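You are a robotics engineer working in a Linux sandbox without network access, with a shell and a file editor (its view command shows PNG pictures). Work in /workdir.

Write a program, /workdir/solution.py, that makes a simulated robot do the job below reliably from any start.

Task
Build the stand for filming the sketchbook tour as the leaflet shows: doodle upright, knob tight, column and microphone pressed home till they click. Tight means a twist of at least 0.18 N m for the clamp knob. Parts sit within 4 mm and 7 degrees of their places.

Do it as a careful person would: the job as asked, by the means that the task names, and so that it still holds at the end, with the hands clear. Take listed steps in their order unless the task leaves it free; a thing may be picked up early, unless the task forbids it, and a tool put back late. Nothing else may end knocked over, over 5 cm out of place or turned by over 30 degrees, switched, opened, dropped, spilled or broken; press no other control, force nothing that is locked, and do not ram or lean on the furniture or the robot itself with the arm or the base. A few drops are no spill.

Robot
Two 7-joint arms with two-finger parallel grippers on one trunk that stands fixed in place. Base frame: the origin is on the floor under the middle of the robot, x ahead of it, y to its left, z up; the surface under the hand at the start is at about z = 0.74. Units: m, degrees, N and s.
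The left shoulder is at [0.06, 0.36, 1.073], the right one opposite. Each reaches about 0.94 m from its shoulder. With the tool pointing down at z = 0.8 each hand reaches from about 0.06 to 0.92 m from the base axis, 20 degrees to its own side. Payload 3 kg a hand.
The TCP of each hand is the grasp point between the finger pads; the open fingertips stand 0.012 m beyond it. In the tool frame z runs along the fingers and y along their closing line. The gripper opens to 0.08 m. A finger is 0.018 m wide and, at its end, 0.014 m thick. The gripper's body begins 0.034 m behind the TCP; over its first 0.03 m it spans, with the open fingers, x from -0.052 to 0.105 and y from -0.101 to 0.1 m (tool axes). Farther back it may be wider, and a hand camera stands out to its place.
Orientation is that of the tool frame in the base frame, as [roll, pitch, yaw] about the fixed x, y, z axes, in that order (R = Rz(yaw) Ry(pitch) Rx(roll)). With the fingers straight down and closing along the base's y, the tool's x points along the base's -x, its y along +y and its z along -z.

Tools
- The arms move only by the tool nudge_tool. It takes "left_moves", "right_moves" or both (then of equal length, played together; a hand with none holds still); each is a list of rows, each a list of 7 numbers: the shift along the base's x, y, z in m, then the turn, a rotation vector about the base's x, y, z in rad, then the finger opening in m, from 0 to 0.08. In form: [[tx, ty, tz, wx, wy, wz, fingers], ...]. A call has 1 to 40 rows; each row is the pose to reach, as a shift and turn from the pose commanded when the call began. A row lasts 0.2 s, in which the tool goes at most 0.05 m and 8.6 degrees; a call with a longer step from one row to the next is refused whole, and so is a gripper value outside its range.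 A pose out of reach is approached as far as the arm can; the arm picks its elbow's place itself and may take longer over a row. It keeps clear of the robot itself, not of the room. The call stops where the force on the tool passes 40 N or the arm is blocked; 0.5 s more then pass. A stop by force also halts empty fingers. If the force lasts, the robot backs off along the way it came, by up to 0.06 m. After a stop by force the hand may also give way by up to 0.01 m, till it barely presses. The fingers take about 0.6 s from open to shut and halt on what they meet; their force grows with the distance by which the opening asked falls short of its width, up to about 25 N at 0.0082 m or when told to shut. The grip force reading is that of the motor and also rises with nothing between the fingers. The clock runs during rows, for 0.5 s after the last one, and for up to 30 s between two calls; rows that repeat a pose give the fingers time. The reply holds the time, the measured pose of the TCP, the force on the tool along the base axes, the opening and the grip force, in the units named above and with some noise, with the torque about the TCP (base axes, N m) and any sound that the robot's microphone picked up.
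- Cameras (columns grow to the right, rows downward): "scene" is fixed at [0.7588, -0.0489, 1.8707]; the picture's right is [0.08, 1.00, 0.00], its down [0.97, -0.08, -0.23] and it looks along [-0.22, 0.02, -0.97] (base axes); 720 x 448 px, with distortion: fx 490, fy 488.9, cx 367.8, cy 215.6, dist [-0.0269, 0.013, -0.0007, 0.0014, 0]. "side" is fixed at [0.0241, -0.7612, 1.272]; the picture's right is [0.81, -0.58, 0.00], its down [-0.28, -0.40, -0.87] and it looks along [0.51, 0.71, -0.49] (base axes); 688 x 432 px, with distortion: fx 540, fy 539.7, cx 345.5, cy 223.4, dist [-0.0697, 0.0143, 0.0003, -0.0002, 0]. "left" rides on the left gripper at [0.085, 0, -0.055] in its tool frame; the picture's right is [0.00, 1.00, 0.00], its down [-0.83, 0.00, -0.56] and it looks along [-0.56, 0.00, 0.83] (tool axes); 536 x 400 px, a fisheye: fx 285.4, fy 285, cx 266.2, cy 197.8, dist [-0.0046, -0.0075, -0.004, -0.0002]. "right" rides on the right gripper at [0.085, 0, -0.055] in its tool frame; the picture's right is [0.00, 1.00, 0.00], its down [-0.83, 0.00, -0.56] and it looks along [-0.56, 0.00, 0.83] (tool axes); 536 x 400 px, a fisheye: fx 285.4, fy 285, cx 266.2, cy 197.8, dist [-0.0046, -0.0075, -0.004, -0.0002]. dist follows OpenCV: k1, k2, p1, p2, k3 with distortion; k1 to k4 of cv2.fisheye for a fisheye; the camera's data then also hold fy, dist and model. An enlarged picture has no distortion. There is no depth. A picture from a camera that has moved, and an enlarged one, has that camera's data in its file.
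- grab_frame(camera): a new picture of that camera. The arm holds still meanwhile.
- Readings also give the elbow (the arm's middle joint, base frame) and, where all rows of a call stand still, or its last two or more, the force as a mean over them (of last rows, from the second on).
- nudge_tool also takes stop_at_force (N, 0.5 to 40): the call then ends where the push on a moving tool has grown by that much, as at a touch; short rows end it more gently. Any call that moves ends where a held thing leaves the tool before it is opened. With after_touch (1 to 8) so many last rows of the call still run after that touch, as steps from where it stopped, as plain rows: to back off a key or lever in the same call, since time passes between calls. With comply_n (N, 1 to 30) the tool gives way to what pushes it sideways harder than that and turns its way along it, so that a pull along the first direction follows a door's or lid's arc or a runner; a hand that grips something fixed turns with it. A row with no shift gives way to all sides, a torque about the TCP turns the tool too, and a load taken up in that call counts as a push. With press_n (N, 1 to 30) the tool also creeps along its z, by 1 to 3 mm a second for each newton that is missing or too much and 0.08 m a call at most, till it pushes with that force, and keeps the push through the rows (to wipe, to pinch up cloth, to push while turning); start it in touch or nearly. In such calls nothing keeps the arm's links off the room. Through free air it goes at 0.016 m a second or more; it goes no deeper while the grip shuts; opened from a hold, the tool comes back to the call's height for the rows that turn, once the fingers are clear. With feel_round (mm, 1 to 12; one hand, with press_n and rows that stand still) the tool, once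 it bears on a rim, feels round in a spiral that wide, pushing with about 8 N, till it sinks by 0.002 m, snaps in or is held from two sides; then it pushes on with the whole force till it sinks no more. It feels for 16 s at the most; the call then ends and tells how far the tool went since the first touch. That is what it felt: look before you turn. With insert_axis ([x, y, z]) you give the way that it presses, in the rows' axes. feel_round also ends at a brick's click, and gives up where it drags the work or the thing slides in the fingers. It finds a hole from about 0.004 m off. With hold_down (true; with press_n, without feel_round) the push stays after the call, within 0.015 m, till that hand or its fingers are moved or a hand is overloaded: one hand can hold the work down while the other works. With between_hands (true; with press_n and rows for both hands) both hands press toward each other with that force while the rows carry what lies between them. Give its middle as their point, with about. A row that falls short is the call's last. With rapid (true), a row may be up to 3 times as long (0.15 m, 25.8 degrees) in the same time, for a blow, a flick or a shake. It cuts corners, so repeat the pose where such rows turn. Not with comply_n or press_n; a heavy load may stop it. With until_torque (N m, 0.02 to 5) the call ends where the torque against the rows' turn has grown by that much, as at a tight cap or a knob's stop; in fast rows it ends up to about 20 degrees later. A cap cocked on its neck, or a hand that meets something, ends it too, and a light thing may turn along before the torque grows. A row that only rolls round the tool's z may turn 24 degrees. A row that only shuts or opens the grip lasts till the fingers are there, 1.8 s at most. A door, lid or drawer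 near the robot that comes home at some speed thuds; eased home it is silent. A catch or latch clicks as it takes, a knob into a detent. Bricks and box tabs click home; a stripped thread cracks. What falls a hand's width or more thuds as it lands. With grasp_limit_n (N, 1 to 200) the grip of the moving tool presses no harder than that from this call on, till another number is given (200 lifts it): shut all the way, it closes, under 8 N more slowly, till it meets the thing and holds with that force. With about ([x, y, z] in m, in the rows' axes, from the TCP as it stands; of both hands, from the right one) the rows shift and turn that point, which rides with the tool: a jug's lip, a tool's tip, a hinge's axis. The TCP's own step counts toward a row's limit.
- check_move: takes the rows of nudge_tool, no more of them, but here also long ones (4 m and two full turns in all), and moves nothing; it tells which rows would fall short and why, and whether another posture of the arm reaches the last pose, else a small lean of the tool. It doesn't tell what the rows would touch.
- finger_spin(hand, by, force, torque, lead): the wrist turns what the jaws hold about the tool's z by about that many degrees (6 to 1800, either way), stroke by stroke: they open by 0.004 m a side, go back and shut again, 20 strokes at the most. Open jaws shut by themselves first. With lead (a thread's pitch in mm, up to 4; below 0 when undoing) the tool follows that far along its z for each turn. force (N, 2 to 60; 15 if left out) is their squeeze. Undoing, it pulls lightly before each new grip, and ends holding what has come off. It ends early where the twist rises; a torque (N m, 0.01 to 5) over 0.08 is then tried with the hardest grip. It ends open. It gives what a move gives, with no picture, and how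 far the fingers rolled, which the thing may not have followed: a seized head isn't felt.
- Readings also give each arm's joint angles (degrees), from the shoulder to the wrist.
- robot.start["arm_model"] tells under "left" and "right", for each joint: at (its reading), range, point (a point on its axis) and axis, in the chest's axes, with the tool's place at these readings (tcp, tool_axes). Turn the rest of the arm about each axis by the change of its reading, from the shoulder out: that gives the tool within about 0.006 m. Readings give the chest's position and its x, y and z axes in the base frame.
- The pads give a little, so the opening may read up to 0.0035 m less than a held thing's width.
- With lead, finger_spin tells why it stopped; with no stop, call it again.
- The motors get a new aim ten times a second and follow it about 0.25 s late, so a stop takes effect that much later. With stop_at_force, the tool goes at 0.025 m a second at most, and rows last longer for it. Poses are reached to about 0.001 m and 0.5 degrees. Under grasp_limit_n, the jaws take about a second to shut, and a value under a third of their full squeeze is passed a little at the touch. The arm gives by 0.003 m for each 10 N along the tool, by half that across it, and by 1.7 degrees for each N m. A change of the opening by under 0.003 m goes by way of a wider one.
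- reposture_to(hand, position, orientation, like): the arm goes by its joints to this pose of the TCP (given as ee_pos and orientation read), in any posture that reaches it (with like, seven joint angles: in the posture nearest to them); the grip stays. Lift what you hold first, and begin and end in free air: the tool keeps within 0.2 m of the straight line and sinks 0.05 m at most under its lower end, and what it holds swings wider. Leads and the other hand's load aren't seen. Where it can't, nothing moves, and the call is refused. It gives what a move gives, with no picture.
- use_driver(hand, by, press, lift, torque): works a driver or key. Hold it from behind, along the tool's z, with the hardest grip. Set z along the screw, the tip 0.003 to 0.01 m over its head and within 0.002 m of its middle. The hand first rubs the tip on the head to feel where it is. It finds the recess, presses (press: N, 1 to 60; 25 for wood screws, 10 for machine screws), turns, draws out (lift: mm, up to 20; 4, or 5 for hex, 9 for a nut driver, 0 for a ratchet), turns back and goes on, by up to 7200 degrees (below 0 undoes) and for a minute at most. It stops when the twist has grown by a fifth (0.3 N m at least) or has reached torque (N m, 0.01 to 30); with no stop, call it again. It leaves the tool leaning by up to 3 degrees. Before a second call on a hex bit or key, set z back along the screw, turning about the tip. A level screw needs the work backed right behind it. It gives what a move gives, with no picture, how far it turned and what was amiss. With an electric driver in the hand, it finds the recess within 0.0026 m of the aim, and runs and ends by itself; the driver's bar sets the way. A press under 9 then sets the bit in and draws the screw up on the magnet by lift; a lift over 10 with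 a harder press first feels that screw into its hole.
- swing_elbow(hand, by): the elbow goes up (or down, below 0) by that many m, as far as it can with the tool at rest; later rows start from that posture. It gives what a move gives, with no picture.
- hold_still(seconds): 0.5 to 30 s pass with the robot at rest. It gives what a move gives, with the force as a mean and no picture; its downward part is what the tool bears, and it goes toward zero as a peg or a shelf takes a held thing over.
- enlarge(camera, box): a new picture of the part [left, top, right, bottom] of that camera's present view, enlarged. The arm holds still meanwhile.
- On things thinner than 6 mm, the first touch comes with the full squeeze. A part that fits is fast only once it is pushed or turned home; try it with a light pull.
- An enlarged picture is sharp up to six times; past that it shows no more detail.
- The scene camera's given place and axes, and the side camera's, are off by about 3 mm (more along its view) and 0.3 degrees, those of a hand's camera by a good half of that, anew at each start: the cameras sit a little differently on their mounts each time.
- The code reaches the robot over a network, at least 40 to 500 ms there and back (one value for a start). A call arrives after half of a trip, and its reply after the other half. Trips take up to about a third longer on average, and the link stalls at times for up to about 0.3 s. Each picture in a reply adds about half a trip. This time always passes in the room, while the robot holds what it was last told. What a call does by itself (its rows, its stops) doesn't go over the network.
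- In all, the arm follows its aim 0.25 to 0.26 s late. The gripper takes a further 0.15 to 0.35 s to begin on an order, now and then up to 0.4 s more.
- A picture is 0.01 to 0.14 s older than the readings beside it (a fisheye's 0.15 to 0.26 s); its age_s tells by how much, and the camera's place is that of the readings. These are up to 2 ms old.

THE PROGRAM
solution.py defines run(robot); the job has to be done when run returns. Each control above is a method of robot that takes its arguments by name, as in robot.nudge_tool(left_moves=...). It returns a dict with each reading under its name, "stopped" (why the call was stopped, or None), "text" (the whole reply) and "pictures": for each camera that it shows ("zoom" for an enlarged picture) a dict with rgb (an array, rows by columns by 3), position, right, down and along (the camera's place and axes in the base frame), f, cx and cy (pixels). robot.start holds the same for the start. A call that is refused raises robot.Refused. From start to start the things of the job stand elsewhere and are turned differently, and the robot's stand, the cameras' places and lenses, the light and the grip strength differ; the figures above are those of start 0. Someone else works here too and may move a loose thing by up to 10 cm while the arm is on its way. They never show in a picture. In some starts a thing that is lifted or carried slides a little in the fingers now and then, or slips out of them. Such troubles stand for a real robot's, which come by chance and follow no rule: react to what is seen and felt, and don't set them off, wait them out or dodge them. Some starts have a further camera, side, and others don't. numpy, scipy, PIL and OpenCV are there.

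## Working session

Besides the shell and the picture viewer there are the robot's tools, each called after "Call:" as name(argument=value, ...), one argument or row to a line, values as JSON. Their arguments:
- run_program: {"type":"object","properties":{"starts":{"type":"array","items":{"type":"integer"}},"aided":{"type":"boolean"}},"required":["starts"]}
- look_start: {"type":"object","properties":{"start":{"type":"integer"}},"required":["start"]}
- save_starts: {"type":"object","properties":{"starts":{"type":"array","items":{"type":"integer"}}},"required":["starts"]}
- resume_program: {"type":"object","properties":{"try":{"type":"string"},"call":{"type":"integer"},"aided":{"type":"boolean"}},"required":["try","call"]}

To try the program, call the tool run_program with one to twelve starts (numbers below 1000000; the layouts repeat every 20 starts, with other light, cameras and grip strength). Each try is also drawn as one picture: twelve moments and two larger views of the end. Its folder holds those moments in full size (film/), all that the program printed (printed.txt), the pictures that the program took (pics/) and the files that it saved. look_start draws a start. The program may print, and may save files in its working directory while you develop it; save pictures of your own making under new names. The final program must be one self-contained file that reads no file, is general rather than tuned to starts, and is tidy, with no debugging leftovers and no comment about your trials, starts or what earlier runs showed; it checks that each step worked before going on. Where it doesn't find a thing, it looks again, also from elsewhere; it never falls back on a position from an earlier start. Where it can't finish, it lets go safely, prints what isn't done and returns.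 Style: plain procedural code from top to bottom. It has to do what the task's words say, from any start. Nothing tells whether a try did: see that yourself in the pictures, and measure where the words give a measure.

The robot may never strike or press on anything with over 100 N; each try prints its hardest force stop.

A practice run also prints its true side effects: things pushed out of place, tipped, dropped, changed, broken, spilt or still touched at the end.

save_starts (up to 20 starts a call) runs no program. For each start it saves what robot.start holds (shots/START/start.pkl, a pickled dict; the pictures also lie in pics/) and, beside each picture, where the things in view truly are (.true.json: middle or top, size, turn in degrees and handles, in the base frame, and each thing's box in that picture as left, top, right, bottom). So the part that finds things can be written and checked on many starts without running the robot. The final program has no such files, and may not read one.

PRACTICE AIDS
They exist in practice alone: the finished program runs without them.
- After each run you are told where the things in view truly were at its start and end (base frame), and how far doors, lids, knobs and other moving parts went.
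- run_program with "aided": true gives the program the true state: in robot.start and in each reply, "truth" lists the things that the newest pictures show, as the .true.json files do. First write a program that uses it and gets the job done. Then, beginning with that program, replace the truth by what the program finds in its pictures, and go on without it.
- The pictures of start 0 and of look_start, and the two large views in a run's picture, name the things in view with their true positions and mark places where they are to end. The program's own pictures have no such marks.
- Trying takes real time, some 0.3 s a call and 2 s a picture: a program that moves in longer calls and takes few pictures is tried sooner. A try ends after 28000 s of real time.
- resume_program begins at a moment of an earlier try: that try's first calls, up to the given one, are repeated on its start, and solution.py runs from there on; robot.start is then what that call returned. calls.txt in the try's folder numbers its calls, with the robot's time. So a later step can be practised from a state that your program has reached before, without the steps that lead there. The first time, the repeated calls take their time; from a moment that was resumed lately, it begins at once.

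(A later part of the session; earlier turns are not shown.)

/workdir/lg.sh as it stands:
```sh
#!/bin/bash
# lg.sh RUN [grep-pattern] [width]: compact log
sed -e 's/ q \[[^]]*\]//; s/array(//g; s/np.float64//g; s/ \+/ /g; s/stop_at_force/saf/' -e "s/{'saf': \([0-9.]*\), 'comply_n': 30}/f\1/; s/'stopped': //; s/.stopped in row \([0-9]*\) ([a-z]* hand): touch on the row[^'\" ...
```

```bash
cd /workdir && ./lg.sh 030_start86 'recognise ring|SETB|sight ring|CAPP' 200 | tail -50; echo ------; ./lg.sh 030_start88 'recognise arm|SETB|sight arm|CAPP' 200 | tail -50
```

```text
fit recognise ring light v [118, 121] x4 score 0.63 moved [-0.02 0.01 0.26] [0.21 0.04 -0.07] err [0.4 -0.4 0.9]
fit recognise ring light v [118, 121] x4 score 0.63 moved [-0.01 -0.01 0.23] [0.21 0.05 -0.06] err [0.4 -0.4 0.8]
fit recognise ring light v [147, 150] x4 score 0.02 moved [0.05 -2.15 0.64] [0.26 0.4 2.03] err [28.1 -28.2 0.7]
fit recognise ring light v [147, 150] x4 score 0.02 moved [-0.32 -2.3 0.46] [-2.65 -1.47 2.21] err [27.7 -28.3 0.5]
fit recognise ring light v [147, 150] x8 score 0.04 moved [-0.25 1.87 -1.86] [20.81 4. -2.27] err [27.4 -23.8 -7.8]
fit recognise ring light v [147, 150] x4 score 0.02 moved [1.11 0.4 3.18] [-3.93 -0.51 1.19] err [29.2 -27.8 3.9]
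fit recognise ring light v [153, 156] x4 score 0.02 moved [0.97 -0.96 0.64] [-0.04 -0.07 2.48] err [29. -27. 0.7]
fit recognise ring light v [153, 156] x4 score 0.02 moved [-0.11 -1.78 -0.02] [-3.4 -1.04 2.62] err [27.9 -27.8 0.]
fit recognise ring light v [153, 156] x8 score 0.03 moved [1.03 0.07 -0.47] [21.46 6.9 -0.62] err [28.7 -25.6 -6.4]
fit recognise ring light v [153, 156] x4 score 0.02 moved [0.8 0.04 2.21] [-5.34 0.49 1.57] err [29.8 -26.9 2.9]
sight ring light 159 [('0.63', [0.452, 0.285, 0.759], 1.0), ('0.66', [0.452, 0.285, 0.754], -1.0)]
SETBACK the rest is not where it was
SETBACK the rest slipped out of the fingers
fit recognise ring light v [378, 381] x4 score 0.44 moved [0.78 -0.49 0.45] [2. 1.76 0.06] err [0.3 -0.9 0.9]
fit recognise ring light v [378, 381] x4 score 0.44 moved [0.8 -0.73 0.62] [-0.34 -1.37 -0.09] err [0.4 -1.2 1.1]
fit recognise ring light v [378, 381] x8 score 0.44 moved [1.13 -1.02 6.57] [9.84 -11.01 -1.] err [0.4 -1.2 1.]
fit recognise ring light v [378, 381] x4 score 0.35 moved [0.22 -0.2 6.76] [-0.38 -0.64 0.04] err [0.6 -1.2 7.6]
fit recognise ring light v [384] x4 score 0.31 moved [0.86 -3.34 -1.74] [0.96 1.49 0.74] err [1.2 -4.3 -0.9]
fit recognise ring light v [384] x4 score 0.34 moved [-0. -0.93 -0.16] [-0.43 0.38 0.29] err [0.3 -1.9 0.7]
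fit recognise ring light v [384] x8 score 0.14 moved [1.98 5.56 6.16] [3.78 -4.1 3.15] err [2.1 4.8 1.]
SETBACK the ring light is not where it was
fit recognise ring light v [399, 402] x4 score 0.44 moved [-0.07 -0.16 -0.38] [2.13 1.68 -0.02] err [0.3 -1.1 0.5]
fit recognise ring light v [399, 402] x4 score 0.44 moved [-0.02 -0.33 -0.14] [0.67 0.07 -0.04] err [0.3 -1.3 0.7]
fit recognise ring light v [399, 402] x8 score 0.45 moved [0.1 -0.56 5.77] [10.95 -9.75 -0.85] err [0.3 -1.3 0.6]
fit recognise ring light v [399, 402] x4 score 0.36 moved [0.18 -0.18 6.78] [-0.33 -0.71 0.03] err [0.4 -1.3 7.3]
fit recognise ring light v [405] x4 score 0.31 moved [1.3 -3.41 -1.27] [0.95 1.38 0.79] err [1.6 -4.5 -0.8]
fit recognise ring light v [405] x4 score 0.35 moved [0.34 -0.66 0.46] [-0.46 0.47 0.33] err [0.6 -1.8 1.]
fit recognise ring light v [405] x8 score 0.15 moved [2.84 4.91 6.19] [3.39 -3.95 3.45] err [2.9 4. 0.7]
fit recognise ring light v [405, 408] x4 score 0.34 moved [-0.18 1.06 0.55] [1.61 2.23 -0.15] err [0.4 -0.7 1.5]
fit recognise ring light v [405, 408] x4 score 0.35 moved [-0.32 1.34 0.82] [0.02 0.41 -0.13] err [0.3 -0.4 1.8]
fit recognise ring light v [405, 408] x8 score 0.14 moved [0.13 3.9 3.75] [19.67 -15.4 -0.61] err [0.5 2.3 -1.3]
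fit recognise ring light v [405, 408] x4 score 0.23 moved [-0.16 0.08 6.68] [-0.95 -0.73 -0.17] err [0.3 -0.6 8.2]
SETBACK the ring light is not where it was
fit recognise ring light v [423, 426] x4 score 0.45 moved [-0.54 0.61 0.02] [2.18 1.81 -0.28] err [0.1 -1.2 1.]
fit recognise ring light v [423, 426] x4 score 0.45 moved [-0.47 0.49 0.21] [0.97 -0.14 -0.28] err [0.1 -1.3 1.2]
fit recognise ring light v [423, 426] x8 score 0.45 moved [-0.22 0.35 6.14] [10.96 -9.56 -0.96] err [0.1 -1.3 1.1]
fit recognise ring light v [423, 426] x4 score 0.36 moved [0.22 -0.2 6.79] [-0.49 -0.48 0.17] err [0.3 -1.4 7.8]
fit recognise ring light v [429] x4 score 0.30 moved [1.7 -3.66 -1.59] [0.98 1.33 0.7] err [1.8 -4.8 -0.6]
fit recognise ring light v [429] x4 score 0.34 moved [0.4 -0.68 0.34] [-0.4 0.27 0.06] err [0.5 -1.8 1.3]
fit recognise ring light v [429] x8 score 0.15 moved [2.78 5.86 6.51] [3.75 -4.15 3.45] err [2.7 4.9 1.5]
SETBACK the ring light is not where it was
fit recognise ring light v [444, 447] x4 score 0.44 moved [0.17 0.16 -0.14] [2.22 1.7 -0.03] err [0.2 -1. 0.8]
fit recognise ring light v [444, 447] x4 score 0.44 moved [0.16 -0.02 0.07] [0.64 -0.08 -0.09] err [0.2 -1.2 1.]
fit recognise ring light v [444, 447] x8 score 0.44 moved [0.34 -0.2 5.99] [10.77 -9.75 -0.84] err [0.2 -1.1 1.]
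fit recognise ring light v [444, 447] x4 score 0.35 moved [0.18 -0.17 6.79] [-0.38 -0.65 0.08] err [0.4 -1.2 7.6]
fit recognise ring light v [450] x4 score 0.31 moved [0.96 -3.5 -1.59] [0.94 1.32 0.77] err [1.2 -4.5 -0.7]
fit recognise ring light v [450] x4 score 0.35 moved [-0.14 -0.63 0.34] [-0.4 0.31 0.17] err [0.1 -1.6 1.2]
fit recognise ring light v [450] x8 score 0.16 moved [1.46 5.2 6.8] [4.28 -4.79 2.49] err [1.5 4.4 1.6]
SETBACK the ring light is not where it was
CAPPED
------
fit recognise arm v [116, 119] x4 score 0.08 moved [3.05 -7.07 -3.26] [-0.13 -0.09 -3.36] err [2.1 31.9 -3.4]
fit recognise arm v [116, 119] x4 score 0.10 moved [0.61 -4.72 -9.45] [0.88 -3.87 2.27] err [-0.4 34.3 -9.6]
fit recognise arm v [116, 119] x8 score 0.12 moved [2.4 -11.4 1.62] [9.39 -12.41 -6.11] err [1.4 28.2 -4.5]
fit recognise arm v [116, 119] x4 score 0.09 moved [-3.33 -3.23 -1.56] [1.48 6.87 1.86] err [-1.3 28.7 -5.]
fit recognise arm v [122, 125] x4 score 0.09 moved [3.66 -7.69 -3.02] [-0.19 -0.08 -4.29] err [2.7 31.3 -3.2]
fit recognise arm v [122, 125] x4 score 0.10 moved [1.08 -5. -9.94] [0.91 -3.42 1.76] err [0.1 34. -10.1]
fit recognise arm v [122, 125] x8 score 0.11 moved [3.11 -11.75 1.35] [9.16 -14.96 -6.49] err [2.1 27.8 -4.8]
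fit recognise arm v [122, 125] x4 score 0.08 moved [-3.56 -2.69 -2.7] [2.08 4.78 2.62] err [-0.9 28.6 -5.9]
sight arm 128 [('0.68', [0.7, 0.34, 0.748], -1.0), ('0.44', [0.7, 0.339, 0.756], 1.0)]
sight arm scene [('0.71', [0.7, 0.343, 0.751], -1.0), ('0.48', [0.701, 0.342, 0.756], 1.0)]
fit recognise arm v [430, 433] x4 score 0.31 moved [-1.19 -0.56 -0.2] [2.58 0.36 -2.] err [0.1 -0.2 -1.4]
fit recognise arm v [430, 433] x4 score 0.45 moved [-1.61 -0.94 0.63] [0.01 0.54 -0.35] err [-0.3 -0.6 -0.6]
fit recognise arm v [430, 433] x8 score 0.45 moved [-1.62 -1.46 6.52] [-0.5 -13.26 -1.82] err [-0.3 -0.5 -0.7]
fit recognise arm v [430, 433] x4 score 0.27 moved [-0.8 -1. 4.89] [-4.5 -1.33 -0.32] err [-1.1 -1.6 4.3]
fit recognise arm v [436] x4 score 0.33 moved [2.57 -4.63 -3.75] [1.82 0.41 -1.99] err [2.2 -5.3 -4.4]
fit recognise arm v [436] x4 score 0.33 moved [-0.58 3.42 1.56] [-1. 0.39 -0.69] err [-0.9 2.8 1.]
fit recognise arm v [436] x8 score 0.35 moved [-0.09 2.73 6.97] [-1.3 -12.32 -1.42] err [-0.4 2.7 0.4]
SETBACK the arm is not where it was
sight arm scene [('0.71', [0.7, 0.343, 0.751], -1.0), ('0.47', [0.701, 0.342, 0.756], 1.0)]
fit recognise arm v [450, 453] x4 score 0.33 moved [-4.59 -3.75 4.87] [0.69 0.6 -3.45] err [-4.3 -1.6 4.8]
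fit recognise arm v [450, 453] x4 score 0.44 moved [-0.89 -2.73 -0.4] [0.35 -0.18 -0.02] err [-0.6 -0.5 -0.4]
fit recognise arm v [450, 453] x8 score 0.44 moved [-0.9 -3.37 5.55] [0.02 -14.12 -1.32] err [-0.6 -0.6 -0.5]
fit recognise arm v [450, 453] x4 score 0.27 moved [-0.98 -1.06 5.33] [-4.88 -0.31 -0.32] err [-1.6 -1.6 4.9]
fit recognise arm v [456] x4 score 0.33 moved [3.33 -5.74 -4.69] [1.72 0.41 -2.] err [2.7 -6.3 -5.1]
fit recognise arm v [456] x4 score 0.36 moved [-0.58 3.98 1.76] [-0.99 0.38 -0.73] err [-1.2 3.5 1.3]
fit recognise arm v [456] x8 score 0.36 moved [0.22 2.5 6.67] [-1.14 -12.45 -1.36] err [-0.4 2.6 0.3]
SETBACK the arm is not where it was
sight arm scene [('0.71', [0.7, 0.343, 0.751], -1.0), ('0.48', [0.701, 0.342, 0.755], 1.0)]
fit recognise arm v [470, 473] x4 score 0.33 moved [-4.27 -4.04 4.27] [0.82 0.67 -3.2] err [-4. -1.8 4.3]
fit recognise arm v [470, 473] x4 score 0.45 moved [-0.88 -3.02 -0.66] [0.37 -0.21 0.1] err [-0.6 -0.8 -0.7]
fit recognise arm v [470, 473] x8 score 0.45 moved [-0.85 -3.6 5.28] [-0.02 -14.11 -1.25] err [-0.6 -0.8 -0.7]
fit recognise arm v [470, 473] x4 score 0.25 moved [0.1 -0.71 2.75] [-2.57 0.48 0.48] err [-0.5 -1.5 2.1]
fit recognise arm v [476] x4 score 0.32 moved [2.84 -4.41 -4.06] [1.33 0.46 -2.08] err [2.2 -5.2 -4.7]
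fit recognise arm v [476] x4 score 0.35 moved [-0.09 3.04 1.27] [-0.76 0.33 -0.62] err [-0.7 2.2 0.6]
fit recognise arm v [476] x8 score 0.35 moved [0.31 2.04 6.75] [-0.99 -12.8 -1.49] err [-0.3 1.8 0.1]
SETBACK the arm is not where it was
sight arm scene [('0.71', [0.7, 0.343, 0.751], -1.0), ('0.48', [0.701, 0.342, 0.756], 1.0)]
fit recognise arm v [491, 494] x4 score 0.33 moved [-4.22 -3.72 4.33] [0.89 0.82 -3.22] err [-3.9 -1.5 4.3]
fit recognise arm v [491, 494] x4 score 0.47 moved [-0.76 -2.45 -0.67] [0.22 -0.26 0.04] err [-0.5 -0.2 -0.7]
fit recognise arm v [491, 494] x8 score 0.48 moved [-0.7 -2.94 5.26] [-0.28 -14.06 -1.34] err [-0.4 -0.2 -0.7]
fit recognise arm v [491, 494] x4 score 0.27 moved [-0.34 -1.12 4.98] [-4.2 -3.33 0.21] err [-0.8 -1.4 4.3]
fit recognise arm v [497] x4 score 0.32 moved [2.95 -5.52 -3.96] [1.79 0.45 -1.89] err [2.5 -5.8 -4.7]
fit recognise arm v [497] x4 score 0.38 moved [-0.3 2.34 1.36] [-0.85 0.34 -0.66] err [-0.8 2.1 0.7]
fit recognise arm v [497] x8 score 0.37 moved [0.29 1.26 6.7] [-0.9 -12.56 -1.33] err [-0.2 1.6 0.]
fit recognise arm v [497, 500] x4 score 0.43 moved [0.89 -3.01 -2.01] [3.88 -0.06 0.5] err [0.1 -0.9 -1.3]
fit recognise arm v [497, 500] x4 score 0.48 moved [0.64 -1.42 -1.08] [0.01 0.14 0.63] err [-0.1 0.7 -0.4]
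fit recognise arm v [497, 500] x8 score 0.36 moved [0.08 -1.06 3.52] [2.17 -9.01 -0.04] err [-0.7 1.5 -1.8]
fit recognise arm v [497, 500] x4 score 0.34 moved [0.09 -1.4 5.94] [-4.44 -1.26 0.11] err [-0. -0.7 5.5]
SETBACK the arm is not where it was
CAPPED
```

```bash
cd /workdir && cat dev/p4_find.py
```

```text
# ---------------------------------------------------------------- finding things

CAMERA = pose((0.085, 0, -0.055)) @ pose(turn=(0, -34.16, 0)) @ pose(turn=(0, 0, 90))
BASE_BLUE = np.array([94.0, 125.0, 136.0])
TABLE_AREA = (0.24, -0.72), (0.98, 0.56)
PARTS = ['battery', 'rest', 'book', 'column', 'long spacer', 'ring light', 'short spacer', 'arm', 'knob',
         'microphone', 'camera']
FELT_TOP = 28.3 * MM    # the TCP over the table when the fingertips touch the base
SURE = 0.35
FINE = (3, 2, 1.5, 1, 0.7, 0.5, 0.5)
RAISED = {'book': 8 * MM, 'column': 4 * MM}
DULL = ('rest', 'ring light', 'arm', 'column', 'long spacer')


def middle_of(name, T):
    return carry(T, MODELS[name]['middle'])


def lowest(name, T):
    return carry(T, MODELS[name]['faces'])[..., 2].min()


def laid_flat(name, T):
    """T turned about the part's middle until its most upright axis is quite upright."""
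    axis = T[:3, np.argmax(abs(T[2, :3]))]
    return nudged(T, np.concatenate([np.zeros(3), np.cross(axis * np.sign(axis[2]), UP)]), middle_of(name, T))


def outline_points(name, T, margin=0.0):
    points = carry(T, MODELS[name]['shell'][::20])
    return points + margin * unit(points - points.mean(0))


def level_at(job, points):
    """Height of the surface under some points."""
    level = np.full(np.shape(points)[:-1], job.table)
    for name, top in [('left board', 6), ('right board', 6), ('base', 14.3)]:
        if name in job.where:
            inside = (abs(carry(inverse(job.where[name]), points)[..., :2]) < MODELS[name]['half'][:2]).all(-1)
            level = np.where(inside, job.table + top * MM, level)
    return level


def sunk(job, name, T):
    """How far the lowest points of a part are under the surface there."""
    points = carry(T, MODELS[name]['shell'])
    feet = points[points[:, 2] < points[:, 2].min() + 2 * MM]
    return np.median(level_at(job, feet) - feet[:, 2])


def blockers(job):
    found = [(MODELS[name], T) for name, T in job.where.items() if 'board' not in name]
    if job.held:
        found.append((MODELS[job.held.name], tool(job, job.held.hand) @ job.held.grip))
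    return found


def hand_view(job, hand, points):
    """An enlarged picture of some points from a hand's camera."""
    lens = job.robot.start['pictures'][hand]
    height, width = lens['rgb'].shape[:2]
    local = carry(inverse(tool(job, hand) @ CAMERA), points)
    angle = np.minimum(np.arctan2(np.linalg.norm(local[:, :2], axis=1), local[:, 2]), 0.8)
    pixels = [lens['cx'], lens['cy']] + lens['f'] * angle[:, None] * unit(local[:, :2])
    half = np.clip(np.ptp(pixels, axis=0).max() / 2 + 14, 50, 170)
    middle = np.clip((pixels.min(0) + pixels.max(0)) / 2, half, [width - 1 - half, height - 1 - half])
    picture = call(job, 'enlarge', camera=hand, box=[int(n) for n in (*(middle - half), *(middle + half))])
    view = make_view(picture['pictures']['zoom'], hand, job.gain[hand])
    view['T'] = view['T'] @ job.mount[hand]
    view['blockers'] = blockers(job) + [(gripper_model(job.readings[hand + '_opening']), tool(job, hand))]
    return view


def hidden_share(job, hand, T):
    """How much of the table an arm at a tool pose hides from the scene camera."""
    eye = np.array(job.robot.start['pictures']['scene']['position'])
    joints = joint_frames(job.arms[hand], posture(job, hand, T)[0])[0]
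    chain = [joints[1], joints[3], joints[5], backed(T, 0.2)[:3, 3], T[:3, 3]]
    balls = np.concatenate([np.linspace(a, b, 6) for a, b in zip(chain, chain[1:])]) - eye
    rays = unit([(x, y, job.table) for x in np.arange(0.3, 0.8, 0.04) for y in np.arange(-0.6, 0.5, 0.04)] - eye)
    return (np.linalg.norm(np.cross(rays[:, None], balls), axis=2) < 0.08).any(1).mean()


def scene_view(job):
    """The whole picture of the scene camera, put together from enlarged parts, with both hands out of the way."""
    for hand in HANDS:
        park(job, hand)
    for hand in HANDS:
        raised = tool_pose((0.4, 0.3 * HANDS[hand], 1.33), 0)
        if hidden_share(job, hand, raised) < hidden_share(job, hand, parking(hand)) - 0.03:
            travel(job, hand, raised)
    height, width = job.robot.start['pictures']['scene']['rgb'].shape[:2]
    tiles = []
    for row in range(3):
        for column in range(3):
            left, top = column * (width - 12) // 3, row * (height - 8) // 3
            box = [left, top, left + (width - 12) // 3 + 12, top + (height - 8) // 3 + 8]
            tiles.append(call(job, 'enlarge', camera='scene', box=box)['pictures']['zoom'])
    picture = stitch(tiles)
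    view = make_view(picture, 'scene', table_gain(make_view(picture, 'scene'), job.table))
    view['T'] = view['T'] @ job.mount['scene']
    view['blockers'] = [(MODELS[name], job.where[name]) for name in job.fitted[1:]]
    return view


def aim(point, reach, yaw, pitch):
    """The tool pose whose camera looks at a point from so far; at pitch -34 it looks straight down."""
    T = pose(turn=(0, 0, yaw)) @ pose(turn=(0, -pitch, 0)) @ DOWN
    return shifted(T, point - carry(T @ CAMERA, (0, 0, reach)))


def in_sight_of(T, points, things):
    """Whether nothing stands between the camera at a tool pose and some points."""
    middle = points.mean(0)
    way = (T @ CAMERA)[:3, 3] - middle
    out = (things - middle) @ unit(way)
    near = things[(out > np.linalg.norm(points - middle, axis=1).max()) & (out < np.linalg.norm(way))] - middle
    return np.linalg.norm(np.cross(near, unit(way)), axis=1).min(initial=1) > 10 * MM


def view_from(job, hand, poses, points):
    """A view of some points from the first of the tool poses that is clear and in reach, or None."""
    things = obstacles(job)
    clear = (T for T in poses
             if hand_gap(job, T, WIDE, things) > 20 * MM and in_sight_of(T, points, things) and arm_fits(job, hand, T, things))
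    for T in islice(clear, 2):
        job.opening[hand] = WIDE
        with suppress(NoWay):
            travel(job, hand, T)
            return hand_view(job, hand, points)
    return None


def views_round(job, hand, points, reach, sides):
    """Views of some points from several sides (yaw, pitch), as far as the arm gets there."""
    side, middle = HANDS[hand], (points.min(0) + points.max(0)) / 2
    for yaw, pitch in sides:
        poses = [aim(middle, reach + further, side * yaw * share, pitch + more)
                 for more in (0, 10, -12, 20, -25) for share in (1, 0.6) for further in (0, 0.04, 0.1)]
        view = view_from(job, hand, poses, points)
        if view:
            yield view


def touch_base(job, hand):
    """The base's pose at the height that the fingertips find on its top."""
    base = job.where['base']
    touching = tool_pose(carry(base, FELT_TOP * UP), -45 * HANDS[hand])
    job.opening[hand] = 0.02
    travel(job, hand, backed(touching, 0.025))
    touched = feel(job, hand, backed(touching, -0.01), 3, MM)
    error = tool(job, hand)[2, 3] - touching[2, 3]
    feel(job, hand, backed(touching, 0.025), 12)
    if not touched or abs(error) > 8 * MM:
        raise Setback('the %s hand does not feel the base where it is seen' % hand)
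    return shifted(base, error * UP)


def calibrate(job, hand):
    """Learns from views of the base, and from a touch on it, how a hand's camera sits on its mount and how it tints."""
    model, base = MODELS['base'], job.where['base']
    views = list(views_round(job, hand, outline_points('base', base), 0.24, [(30, -30), (65, -12), (0, 5), (-60, -10)]))
    if len(views) > 2:
        skin, colours, _ = visible_skin(views[0], model, base)
        gain = BASE_BLUE / np.median(sample(views[0]['rgb'], project(views[0], skin[colours == 'blue'])), axis=0)
        views = [dict(view, rgb=view['rgb'] * np.float32(gain), slopes={}) for view in views]
        for x, y in product((0, 0.016, -0.016), repeat=2):
            T, mount = fit_with_camera(views, model, shifted(base, (x, y, 0)), (20, 20, 10, 0.01, 0.01, 5))
            scores = [agreement([dict(view, T=view['T'] @ mount)], model, T) for view in views]
            if min(scores) > SURE and np.mean(scores) > 0.55:
                job.where['base'] = T
                T, mount = fit_with_camera(views, model, touch_base(job, hand), (20, 20, 0.01, 0.01, 0.01, 5))
                job.where['base'], job.table = T, T[2, 3]
                job.mount[hand], job.gain[hand] = job.mount[hand] @ mount, job.gain[hand] * gain
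                return
    raise Setback('the %s camera does not make out the base' % hand)


def blanked(job, view, name):
    """The view with the known things painted out that might be taken for a part."""
    rgb = view['rgb'].copy()
    for other, T in job.where.items():
        if other != name and 'board' not in other and (name in DULL or other == 'leaflet' and name in PARTS):
            faces = MODELS[other]['faces']
            faces = carry(T, faces[faces[..., 2].max(1) > 15 * MM] if other == 'base' else faces)
            for quad in project(view, faces[carry(inverse(view['T']), faces)[..., 2].max(1) > 0.02]):
                cv2.fillConvexPoly(rgb, np.int32(quad), (0, 0, 255))
    return dict(view, rgb=rgb, slopes={}, blockers=[])


def find_clutter(job, view):
    """Points round any large coloured heap, such as a cloth, that belongs to no known thing."""
    rgb, shown, grid = floor_plan(view, (0.2, -0.95), (1.1, 0.7), job.table + 0.03, 5 * MM)
    heap = np.uint8(shown & (likeness(tones(rgb) * [1, 1, 0] + [0, 0, 4.5], 'yellow') > 0.2))
    heap = cv2.morphologyEx(cv2.morphologyEx(heap, cv2.MORPH_CLOSE, np.ones((3, 3))), cv2.MORPH_OPEN, np.ones((9, 9)))
    depth = cv2.distanceTransform(heap, cv2.DIST_L2, 3) * 5 * MM
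    job.clutter = grid[depth > 0] + np.minimum(2.5 * depth[depth > 0], 0.085)[:, None] * UP


def find_table(job, view):
    """The edges (outward normal, offset) of the table top: round the large patches of its colour, the boards and the base."""
    rgb, shown, grid = floor_plan(view, (0.2, -0.9), (0.95, 0.7), job.table, 5 * MM)
    bare = np.uint8(shown & (abs(tones(rgb) - tones(TABLE_COLOUR)) < (0.025, 0.04, 0.45)).all(-1))
    _, patches, sizes, _ = cv2.connectedComponentsWithStats(cv2.morphologyEx(bare, cv2.MORPH_OPEN, np.ones((7, 7))))
    large = 1 + np.flatnonzero(sizes[1:, 4] > max(400, 0.2 * sizes[1:, 4].max(initial=0)))
    feet = [carry(T, MODELS[name]['shell']) for name, T in job.where.items() if name == 'base' or 'board' in name]
    return ConvexHull(np.concatenate(feet + [grid[np.isin(patches, large)]])[:, :2]).equations


def spot(job, view, name, area=TABLE_AREA, least=0.2, fallen=False):
    """Looks for a thing in the scene camera's view and notes where it seems to be. Tells how well it was seen."""
    raised = 0 if fallen else RAISED.get(name, 0)
    level = job.table + (3 * MM + raised if name in PARTS else 0)
    for score, T in sightings(blanked(job, view, name), name, ways_to_lie(name, fallen), *area, level, 7)[:1]:
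        if score > least:
            ray = middle_of(name, T) - view['T'][:3, 3]
            rise = (level_at(job, middle_of(name, T)) + raised if name in PARTS else job.table) - lowest(name, T)
            job.where[name] = shifted(T if name in PARTS else levelled(T), ray * rise / ray[2])
            return score
    return 0


def spot_base_from_above(job):
    """Looks for the base with the hands' cameras, from high over the near side of the table."""
    for hand, pitch in product(HANDS, (-28, -12)):
        middle = np.array([0.57, 0.05 * HANDS[hand], job.table])
        view = view_from(job, hand, [aim(middle, 0.45, 0, pitch)], middle + 0.28 * AROUND * [1, 1, 0])
        if view and spot(job, view, 'base', (middle[:2] - 0.2, middle[:2] + 0.2), 0.8 * SURE):
            return
    raise Setback('the base is not to be seen')


def survey(job):
    """Finds the base, calibrates the cameras on it, and finds everything else in the scene camera's picture."""
    view = scene_view(job)
    seen = job.where['base'] if spot(job, view, 'base', least=SURE) else None
    if seen is None:
        spot_base_from_above(job)
    x, y = job.where['base'][:2, 3]
    areas = {'leaflet': ((x + 0.17, y - 0.3), (x + 0.45, y + 0.3)),
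             'left board': ((x - 0.2, y + 0.2), (x + 0.2, y + 0.45)),
             'right board': ((x - 0.2, y - 0.45), (x + 0.2, y - 0.2))}
    find_clutter(job, view)
    spot(job, view, 'leaflet', areas['leaflet'], 0)
    for hand in HANDS:
        calibrate(job, hand)
    if seen is not None:
        seen = fit([cropped(view, 'base', seen)], MODELS['base'], seen, (20, 20, 1, 0.02, 0.02, 1), (3, 3, 2, 2, 1.5, 1.5))
        correction = inverse(view['T']) @ job.where['base'] @ inverse(seen) @ view['T']
        job.mount['scene'], view['T'] = job.mount['scene'] @ correction, view['T'] @ correction
    for name, area in areas.items():
        spot(job, view, name, area, 0)
    unsure = [name for name in [name for name in PARTS if name not in DULL] + list(DULL) if spot(job, view, name) < 0.46]
    for name in unsure:
        find_again(job, name)
    job.table_top = find_table(job, view)


def move_stand(job, T):
    """Notes that the base, with all that is on it, stands in another pose."""
    change = T @ inverse(job.where['base'])
    for name in job.fitted:
        job.where[name] = change @ job.where[name]


def measure_stand(job, hand):
    """Measures where the base stands, from two sides."""
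    base = job.where['base']
    views = list(views_round(job, hand, outline_points('base', base), 0.24, [(45, -15), (-45, -15)]))
    if views:
        score, T = best_fit(views, 'base', [base], (8, 8, 0.1, 0.02, 0.02, 4))
        if score > SURE + 0.1:
            return move_stand(job, T)
    raise Setback('the base is not where it was')


def take_stock(job):
    """Looks from above for things that are no longer where they were."""
    view = scene_view(job)
    find_clutter(job, view)
    base = job.where['base']
    score = agreement([cropped(view, 'base', base)], MODELS['base'], base, 1.5 * MM)
    if score < 0.4 and spot(job, view, 'base', (base[:2, 3] - 0.13, base[:2, 3] + 0.13), score + 0.1):
        found, job.where['base'] = job.where['base'], base
        move_stand(job, found)
        measure_stand(job, nearer_hand(found[:3, 3]))
    for name in PARTS:
        if name not in job.fitted:
            score = 0
            if name in job.where:
                T = job.where[name]
                score = best_fit([cropped(view, name, T)], name, [T], (2, 2, 1, 1, 1, 2), (2, 1.5))[0]
            if score < SURE:
                spot(job, view, name, least=max(0.2, score + 0.15), fallen=True)


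def best_fit(views, name, starts, spread, reaches=(8, 6, 5, 4, 3, 2, 1.5, 1, 0.7, 0.5), axes=np.eye(3)):
    """Score and pose of the best fit from several starts."""
    if name == 'knob':
        starts = [start @ pose(turn=(0, 0, yaw)) for start in starts for yaw in (0, 13, -13)]
    fits = [fit(views, MODELS[name], start, spread, reaches, axes) for start in starts]
    return max(((agreement(views, MODELS[name], T), T) for T in fits), key=lambda entry: entry[0])


def jostled(name, T, steps, axes=np.eye(3)):
    """T after each of some shifts and turns (three mm, three degrees) along and about the axes."""
    about = middle_of(name, T)
    return [nudged(T, np.concatenate([axes @ step[:3] * MM, axes @ np.radians(step[3:])]), about) for step in steps]


def doodle_upright(views, T):
    """The book's pose, or that half a turn on: the one with the blue sky toward +x and the sand toward -x."""
    sky = np.array([(x, y, 6.5) for x in np.linspace(12, 19, 6) for y in np.linspace(-26, 26, 20)]) * MM
    blueness = 0
    for view in views:
        tone = [tones(sample(view['rgb'], project(view, carry(T, sky * [side, 1, 1])))) for side in (1, -1)]
        blueness += np.median(tone[0][:, 1] - tone[0][:, 0]) - np.median(tone[1][:, 1] - tone[1][:, 0])
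    return T if blueness > 0 else T @ pose(turn=(0, 0, 180))


def accept(job, views, name, T):
    """Notes a part's pose if it is possible, enough of it is in sight and every view bears it out. Tells whether it is so."""
    model = MODELS[name]
    in_sight = max(unblocked(view, model, T, model['skin'][::5]).mean() for view in views)
    if in_sight < 0.12 or sunk(job, name, T) > 7.5 * MM or min(agreement([view], model, T) for view in views) < SURE:
        return False
    job.where[name] = doodle_upright(views, T) if name == 'book' else T
    return True


def recognise(job, views, name):
    """Fits a part that lies about where it is thought to be, flat if the views allow. Tells whether it is there.

    One view alone says little about tilt, or about which side is up. The rest's plain underside fits too easily."""
    T, single = job.where[name], len(views) == 1
    level, loose = (10, 10, 3, 0.5, 0.5, 20), (10, 10, 5, 8, 8, 20)
    heights = [(0, 0, dz, 0, 0, 0) for dz in (0, -4, 5, 11)]
    tilts = [(0, 0, 6, a, b, 0) for a, b in [(14, 0), (-14, 0), (0, 14), (0, -14)]]
    score, best = best_fit(views, name, jostled(name, laid_flat(name, T), heights), level)
    trials = [(0.78, jostled(name, T, heights), level if single else loose),
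              (SURE + 0.05 if single else 0.55, [start for T in (T, best) for start in jostled(name, T, tilts, T[:3, :3])], loose)]
    for enough, starts, spread in trials:
        if score < enough:
            tilted_score, tilted = best_fit(views, name, starts, spread)
            if tilted_score > score + 0.04 and lowest(name, tilted) > job.table - 4 * MM:
                score, best = tilted_score, tilted
    if name in TILTS and not single and (score < 0.55 or best[2, 2] < -0.5):
        over_score, over = best_fit(views, name, jostled(name, turned_over(name, best), heights), loose)
        if abs(over[2, 2]) > 0.5 and over_score + (0.15 if name == 'rest' else 0.04) * over[2, 2] > score:
            best = over
    return accept(job, views, name, best)


def nearer_hand(place):
    return 'left' if place[1] > 0 else 'right'


def look_round(job, name, place):
    """Searches for a part round a place with a hand's camera. Tells whether it was found."""
    place = np.array([*place[:2], level_at(job, place)])
    first = None
    for hand in sorted(HANDS, key=lambda hand: -HANDS[hand] * place[1]):
        for view in views_round(job, hand, place + 0.13 * AROUND * [1, 1, 0], 0.2, [(0, -25), (-60, 0), (60, 0)]):
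            if first is None:
                first = view
                found = sightings(blanked(job, view, name), name, ways_to_lie(name, True),
                                  place[:2] - 0.11, place[:2] + 0.11, place[2], 8)
                starts = [start for score, T in found if score > 0.2
                          for start in jostled(name, T, [(0, 0, dz, 0, 0, 0) for dz in (0, 9)])]
                if not starts:
                    return False
            else:
                fits = [best_fit([first, view], name, [start], (10, 10, 8, 12, 12, 20)) for start in starts]
                if any(accept(job, [first, view], name, T) for _, T in sorted(fits, key=unlikeliness)[:3]):
                    return True
        if first is not None and view is not first:
            break
    return False


def look_closer(job, name):
    """Measures a part from two sides. Tells whether it is about where it is thought to be."""
    hand, points = nearer_hand(middle_of(name, job.where[name])), outline_points(name, job.where[name], 20 * MM)
    views = list(islice(views_round(job, hand, points, 0.17, [(-50, 0), (50, 0), (0, -25), (-100, 0)]), 2))
    return len(views) > 1 and recognise(job, views, name)


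def find_again(job, name):
    """Searches for a part where it seems to be, where it was lost, and then all over the table. Tells whether it was found."""
    places = [job.last_seen[name]] if name in job.last_seen else []
    if name in job.where:
        places.insert(0, middle_of(name, job.where[name]))
        if look_closer(job, name):
            return True
    grid = [np.array([x, y, job.table]) for x in (0.38, 0.56, 0.74) for y in np.arange(-0.62, 0.5, 0.18)]
    first = places[-1] if places else job.where['base'][:3, 3]
    for place in places + sorted(grid, key=lambda place: np.linalg.norm(place[:2] - first[:2])):
        if look_round(job, name, place):
            return True
    job.lost.append(name)
    job.where.pop(name, None)
    return False


def refresh_neighbours(job, view, name):
    """Refits the things round a part, so that the fingers can be kept off them."""
    middle = middle_of(name, job.where[name])
    for other, T in job.where.items():
        near = np.linalg.norm(outline_points(other, T) - middle, axis=1).min() < MODELS[name]['radius'] + 0.05
        if near and other != name and other not in job.fitted:
            spread = (4, 4, 0.1, 0.05, 0.05, 2) if other not in PARTS else (4, 4, 3, 2, 2, 8)
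            score, found = best_fit([view], other, [T], spread)
            if score > SURE and alike(other, found, T, 20 * MM, 15):
                job.where[other] = found


def measure_grip(job, spread):
    """A view of the held part, and the score and pose of a fit that stays close to how it is thought to sit."""
    held = job.held
    now = tool(job, held.hand)
    view = hand_view(job, held.hand, outline_points(held.name, now @ held.grip, 6 * MM))
    return view, *best_fit([view], held.name, [now @ held.grip], spread, FINE, now[:3, :3])


def check_grip(job):
    """Measures how the held part sits in the fingers. Tells whether it was made out.

    One view says little about depth, so a slide has to fit clearly better to be believed, and a wide turn better still."""
    held = job.held
    now = tool(job, held.hand)
    view, score, found = measure_grip(job, (0.3, 0.5, 0.3, 0.3, 1, 0.3))
    fall = np.degrees(np.arctan2(-now[2, 0], -now[2, 2]))
    hanging, merit = now @ pose(turn=(0, fall, 0)), score
    for doubt, slides, spread in [(0.04, [(0, 0), (0, 5)], (0.3, 0.5, 4, 0.4, 5, 0.4)),
                                  (0.13, [(0, 0), (6, 0), (-6, 0), (0, 10)], (3, 0.5, 3, 3, 5, 3))]:
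        for (x, z), turn in product(slides, (0, 12, -12)) if merit < 0.77 - doubt else ():
            start = hanging @ pose((x * MM, 0, z * MM), (0, turn - fall, 0)) @ held.grip
            slid_score, slid = best_fit([view], held.name, [start], spread, axes=hanging[:3, :3])
            slid_merit = slid_score - doubt - min(0.2, (degrees_between(slid, now @ held.grip) / 40) ** 2)
            if slid_merit > merit:
                merit, score, found = slid_merit, slid_score, slid
    if score > SURE:
        held.grip = inverse(now) @ found
    return score > SURE
```

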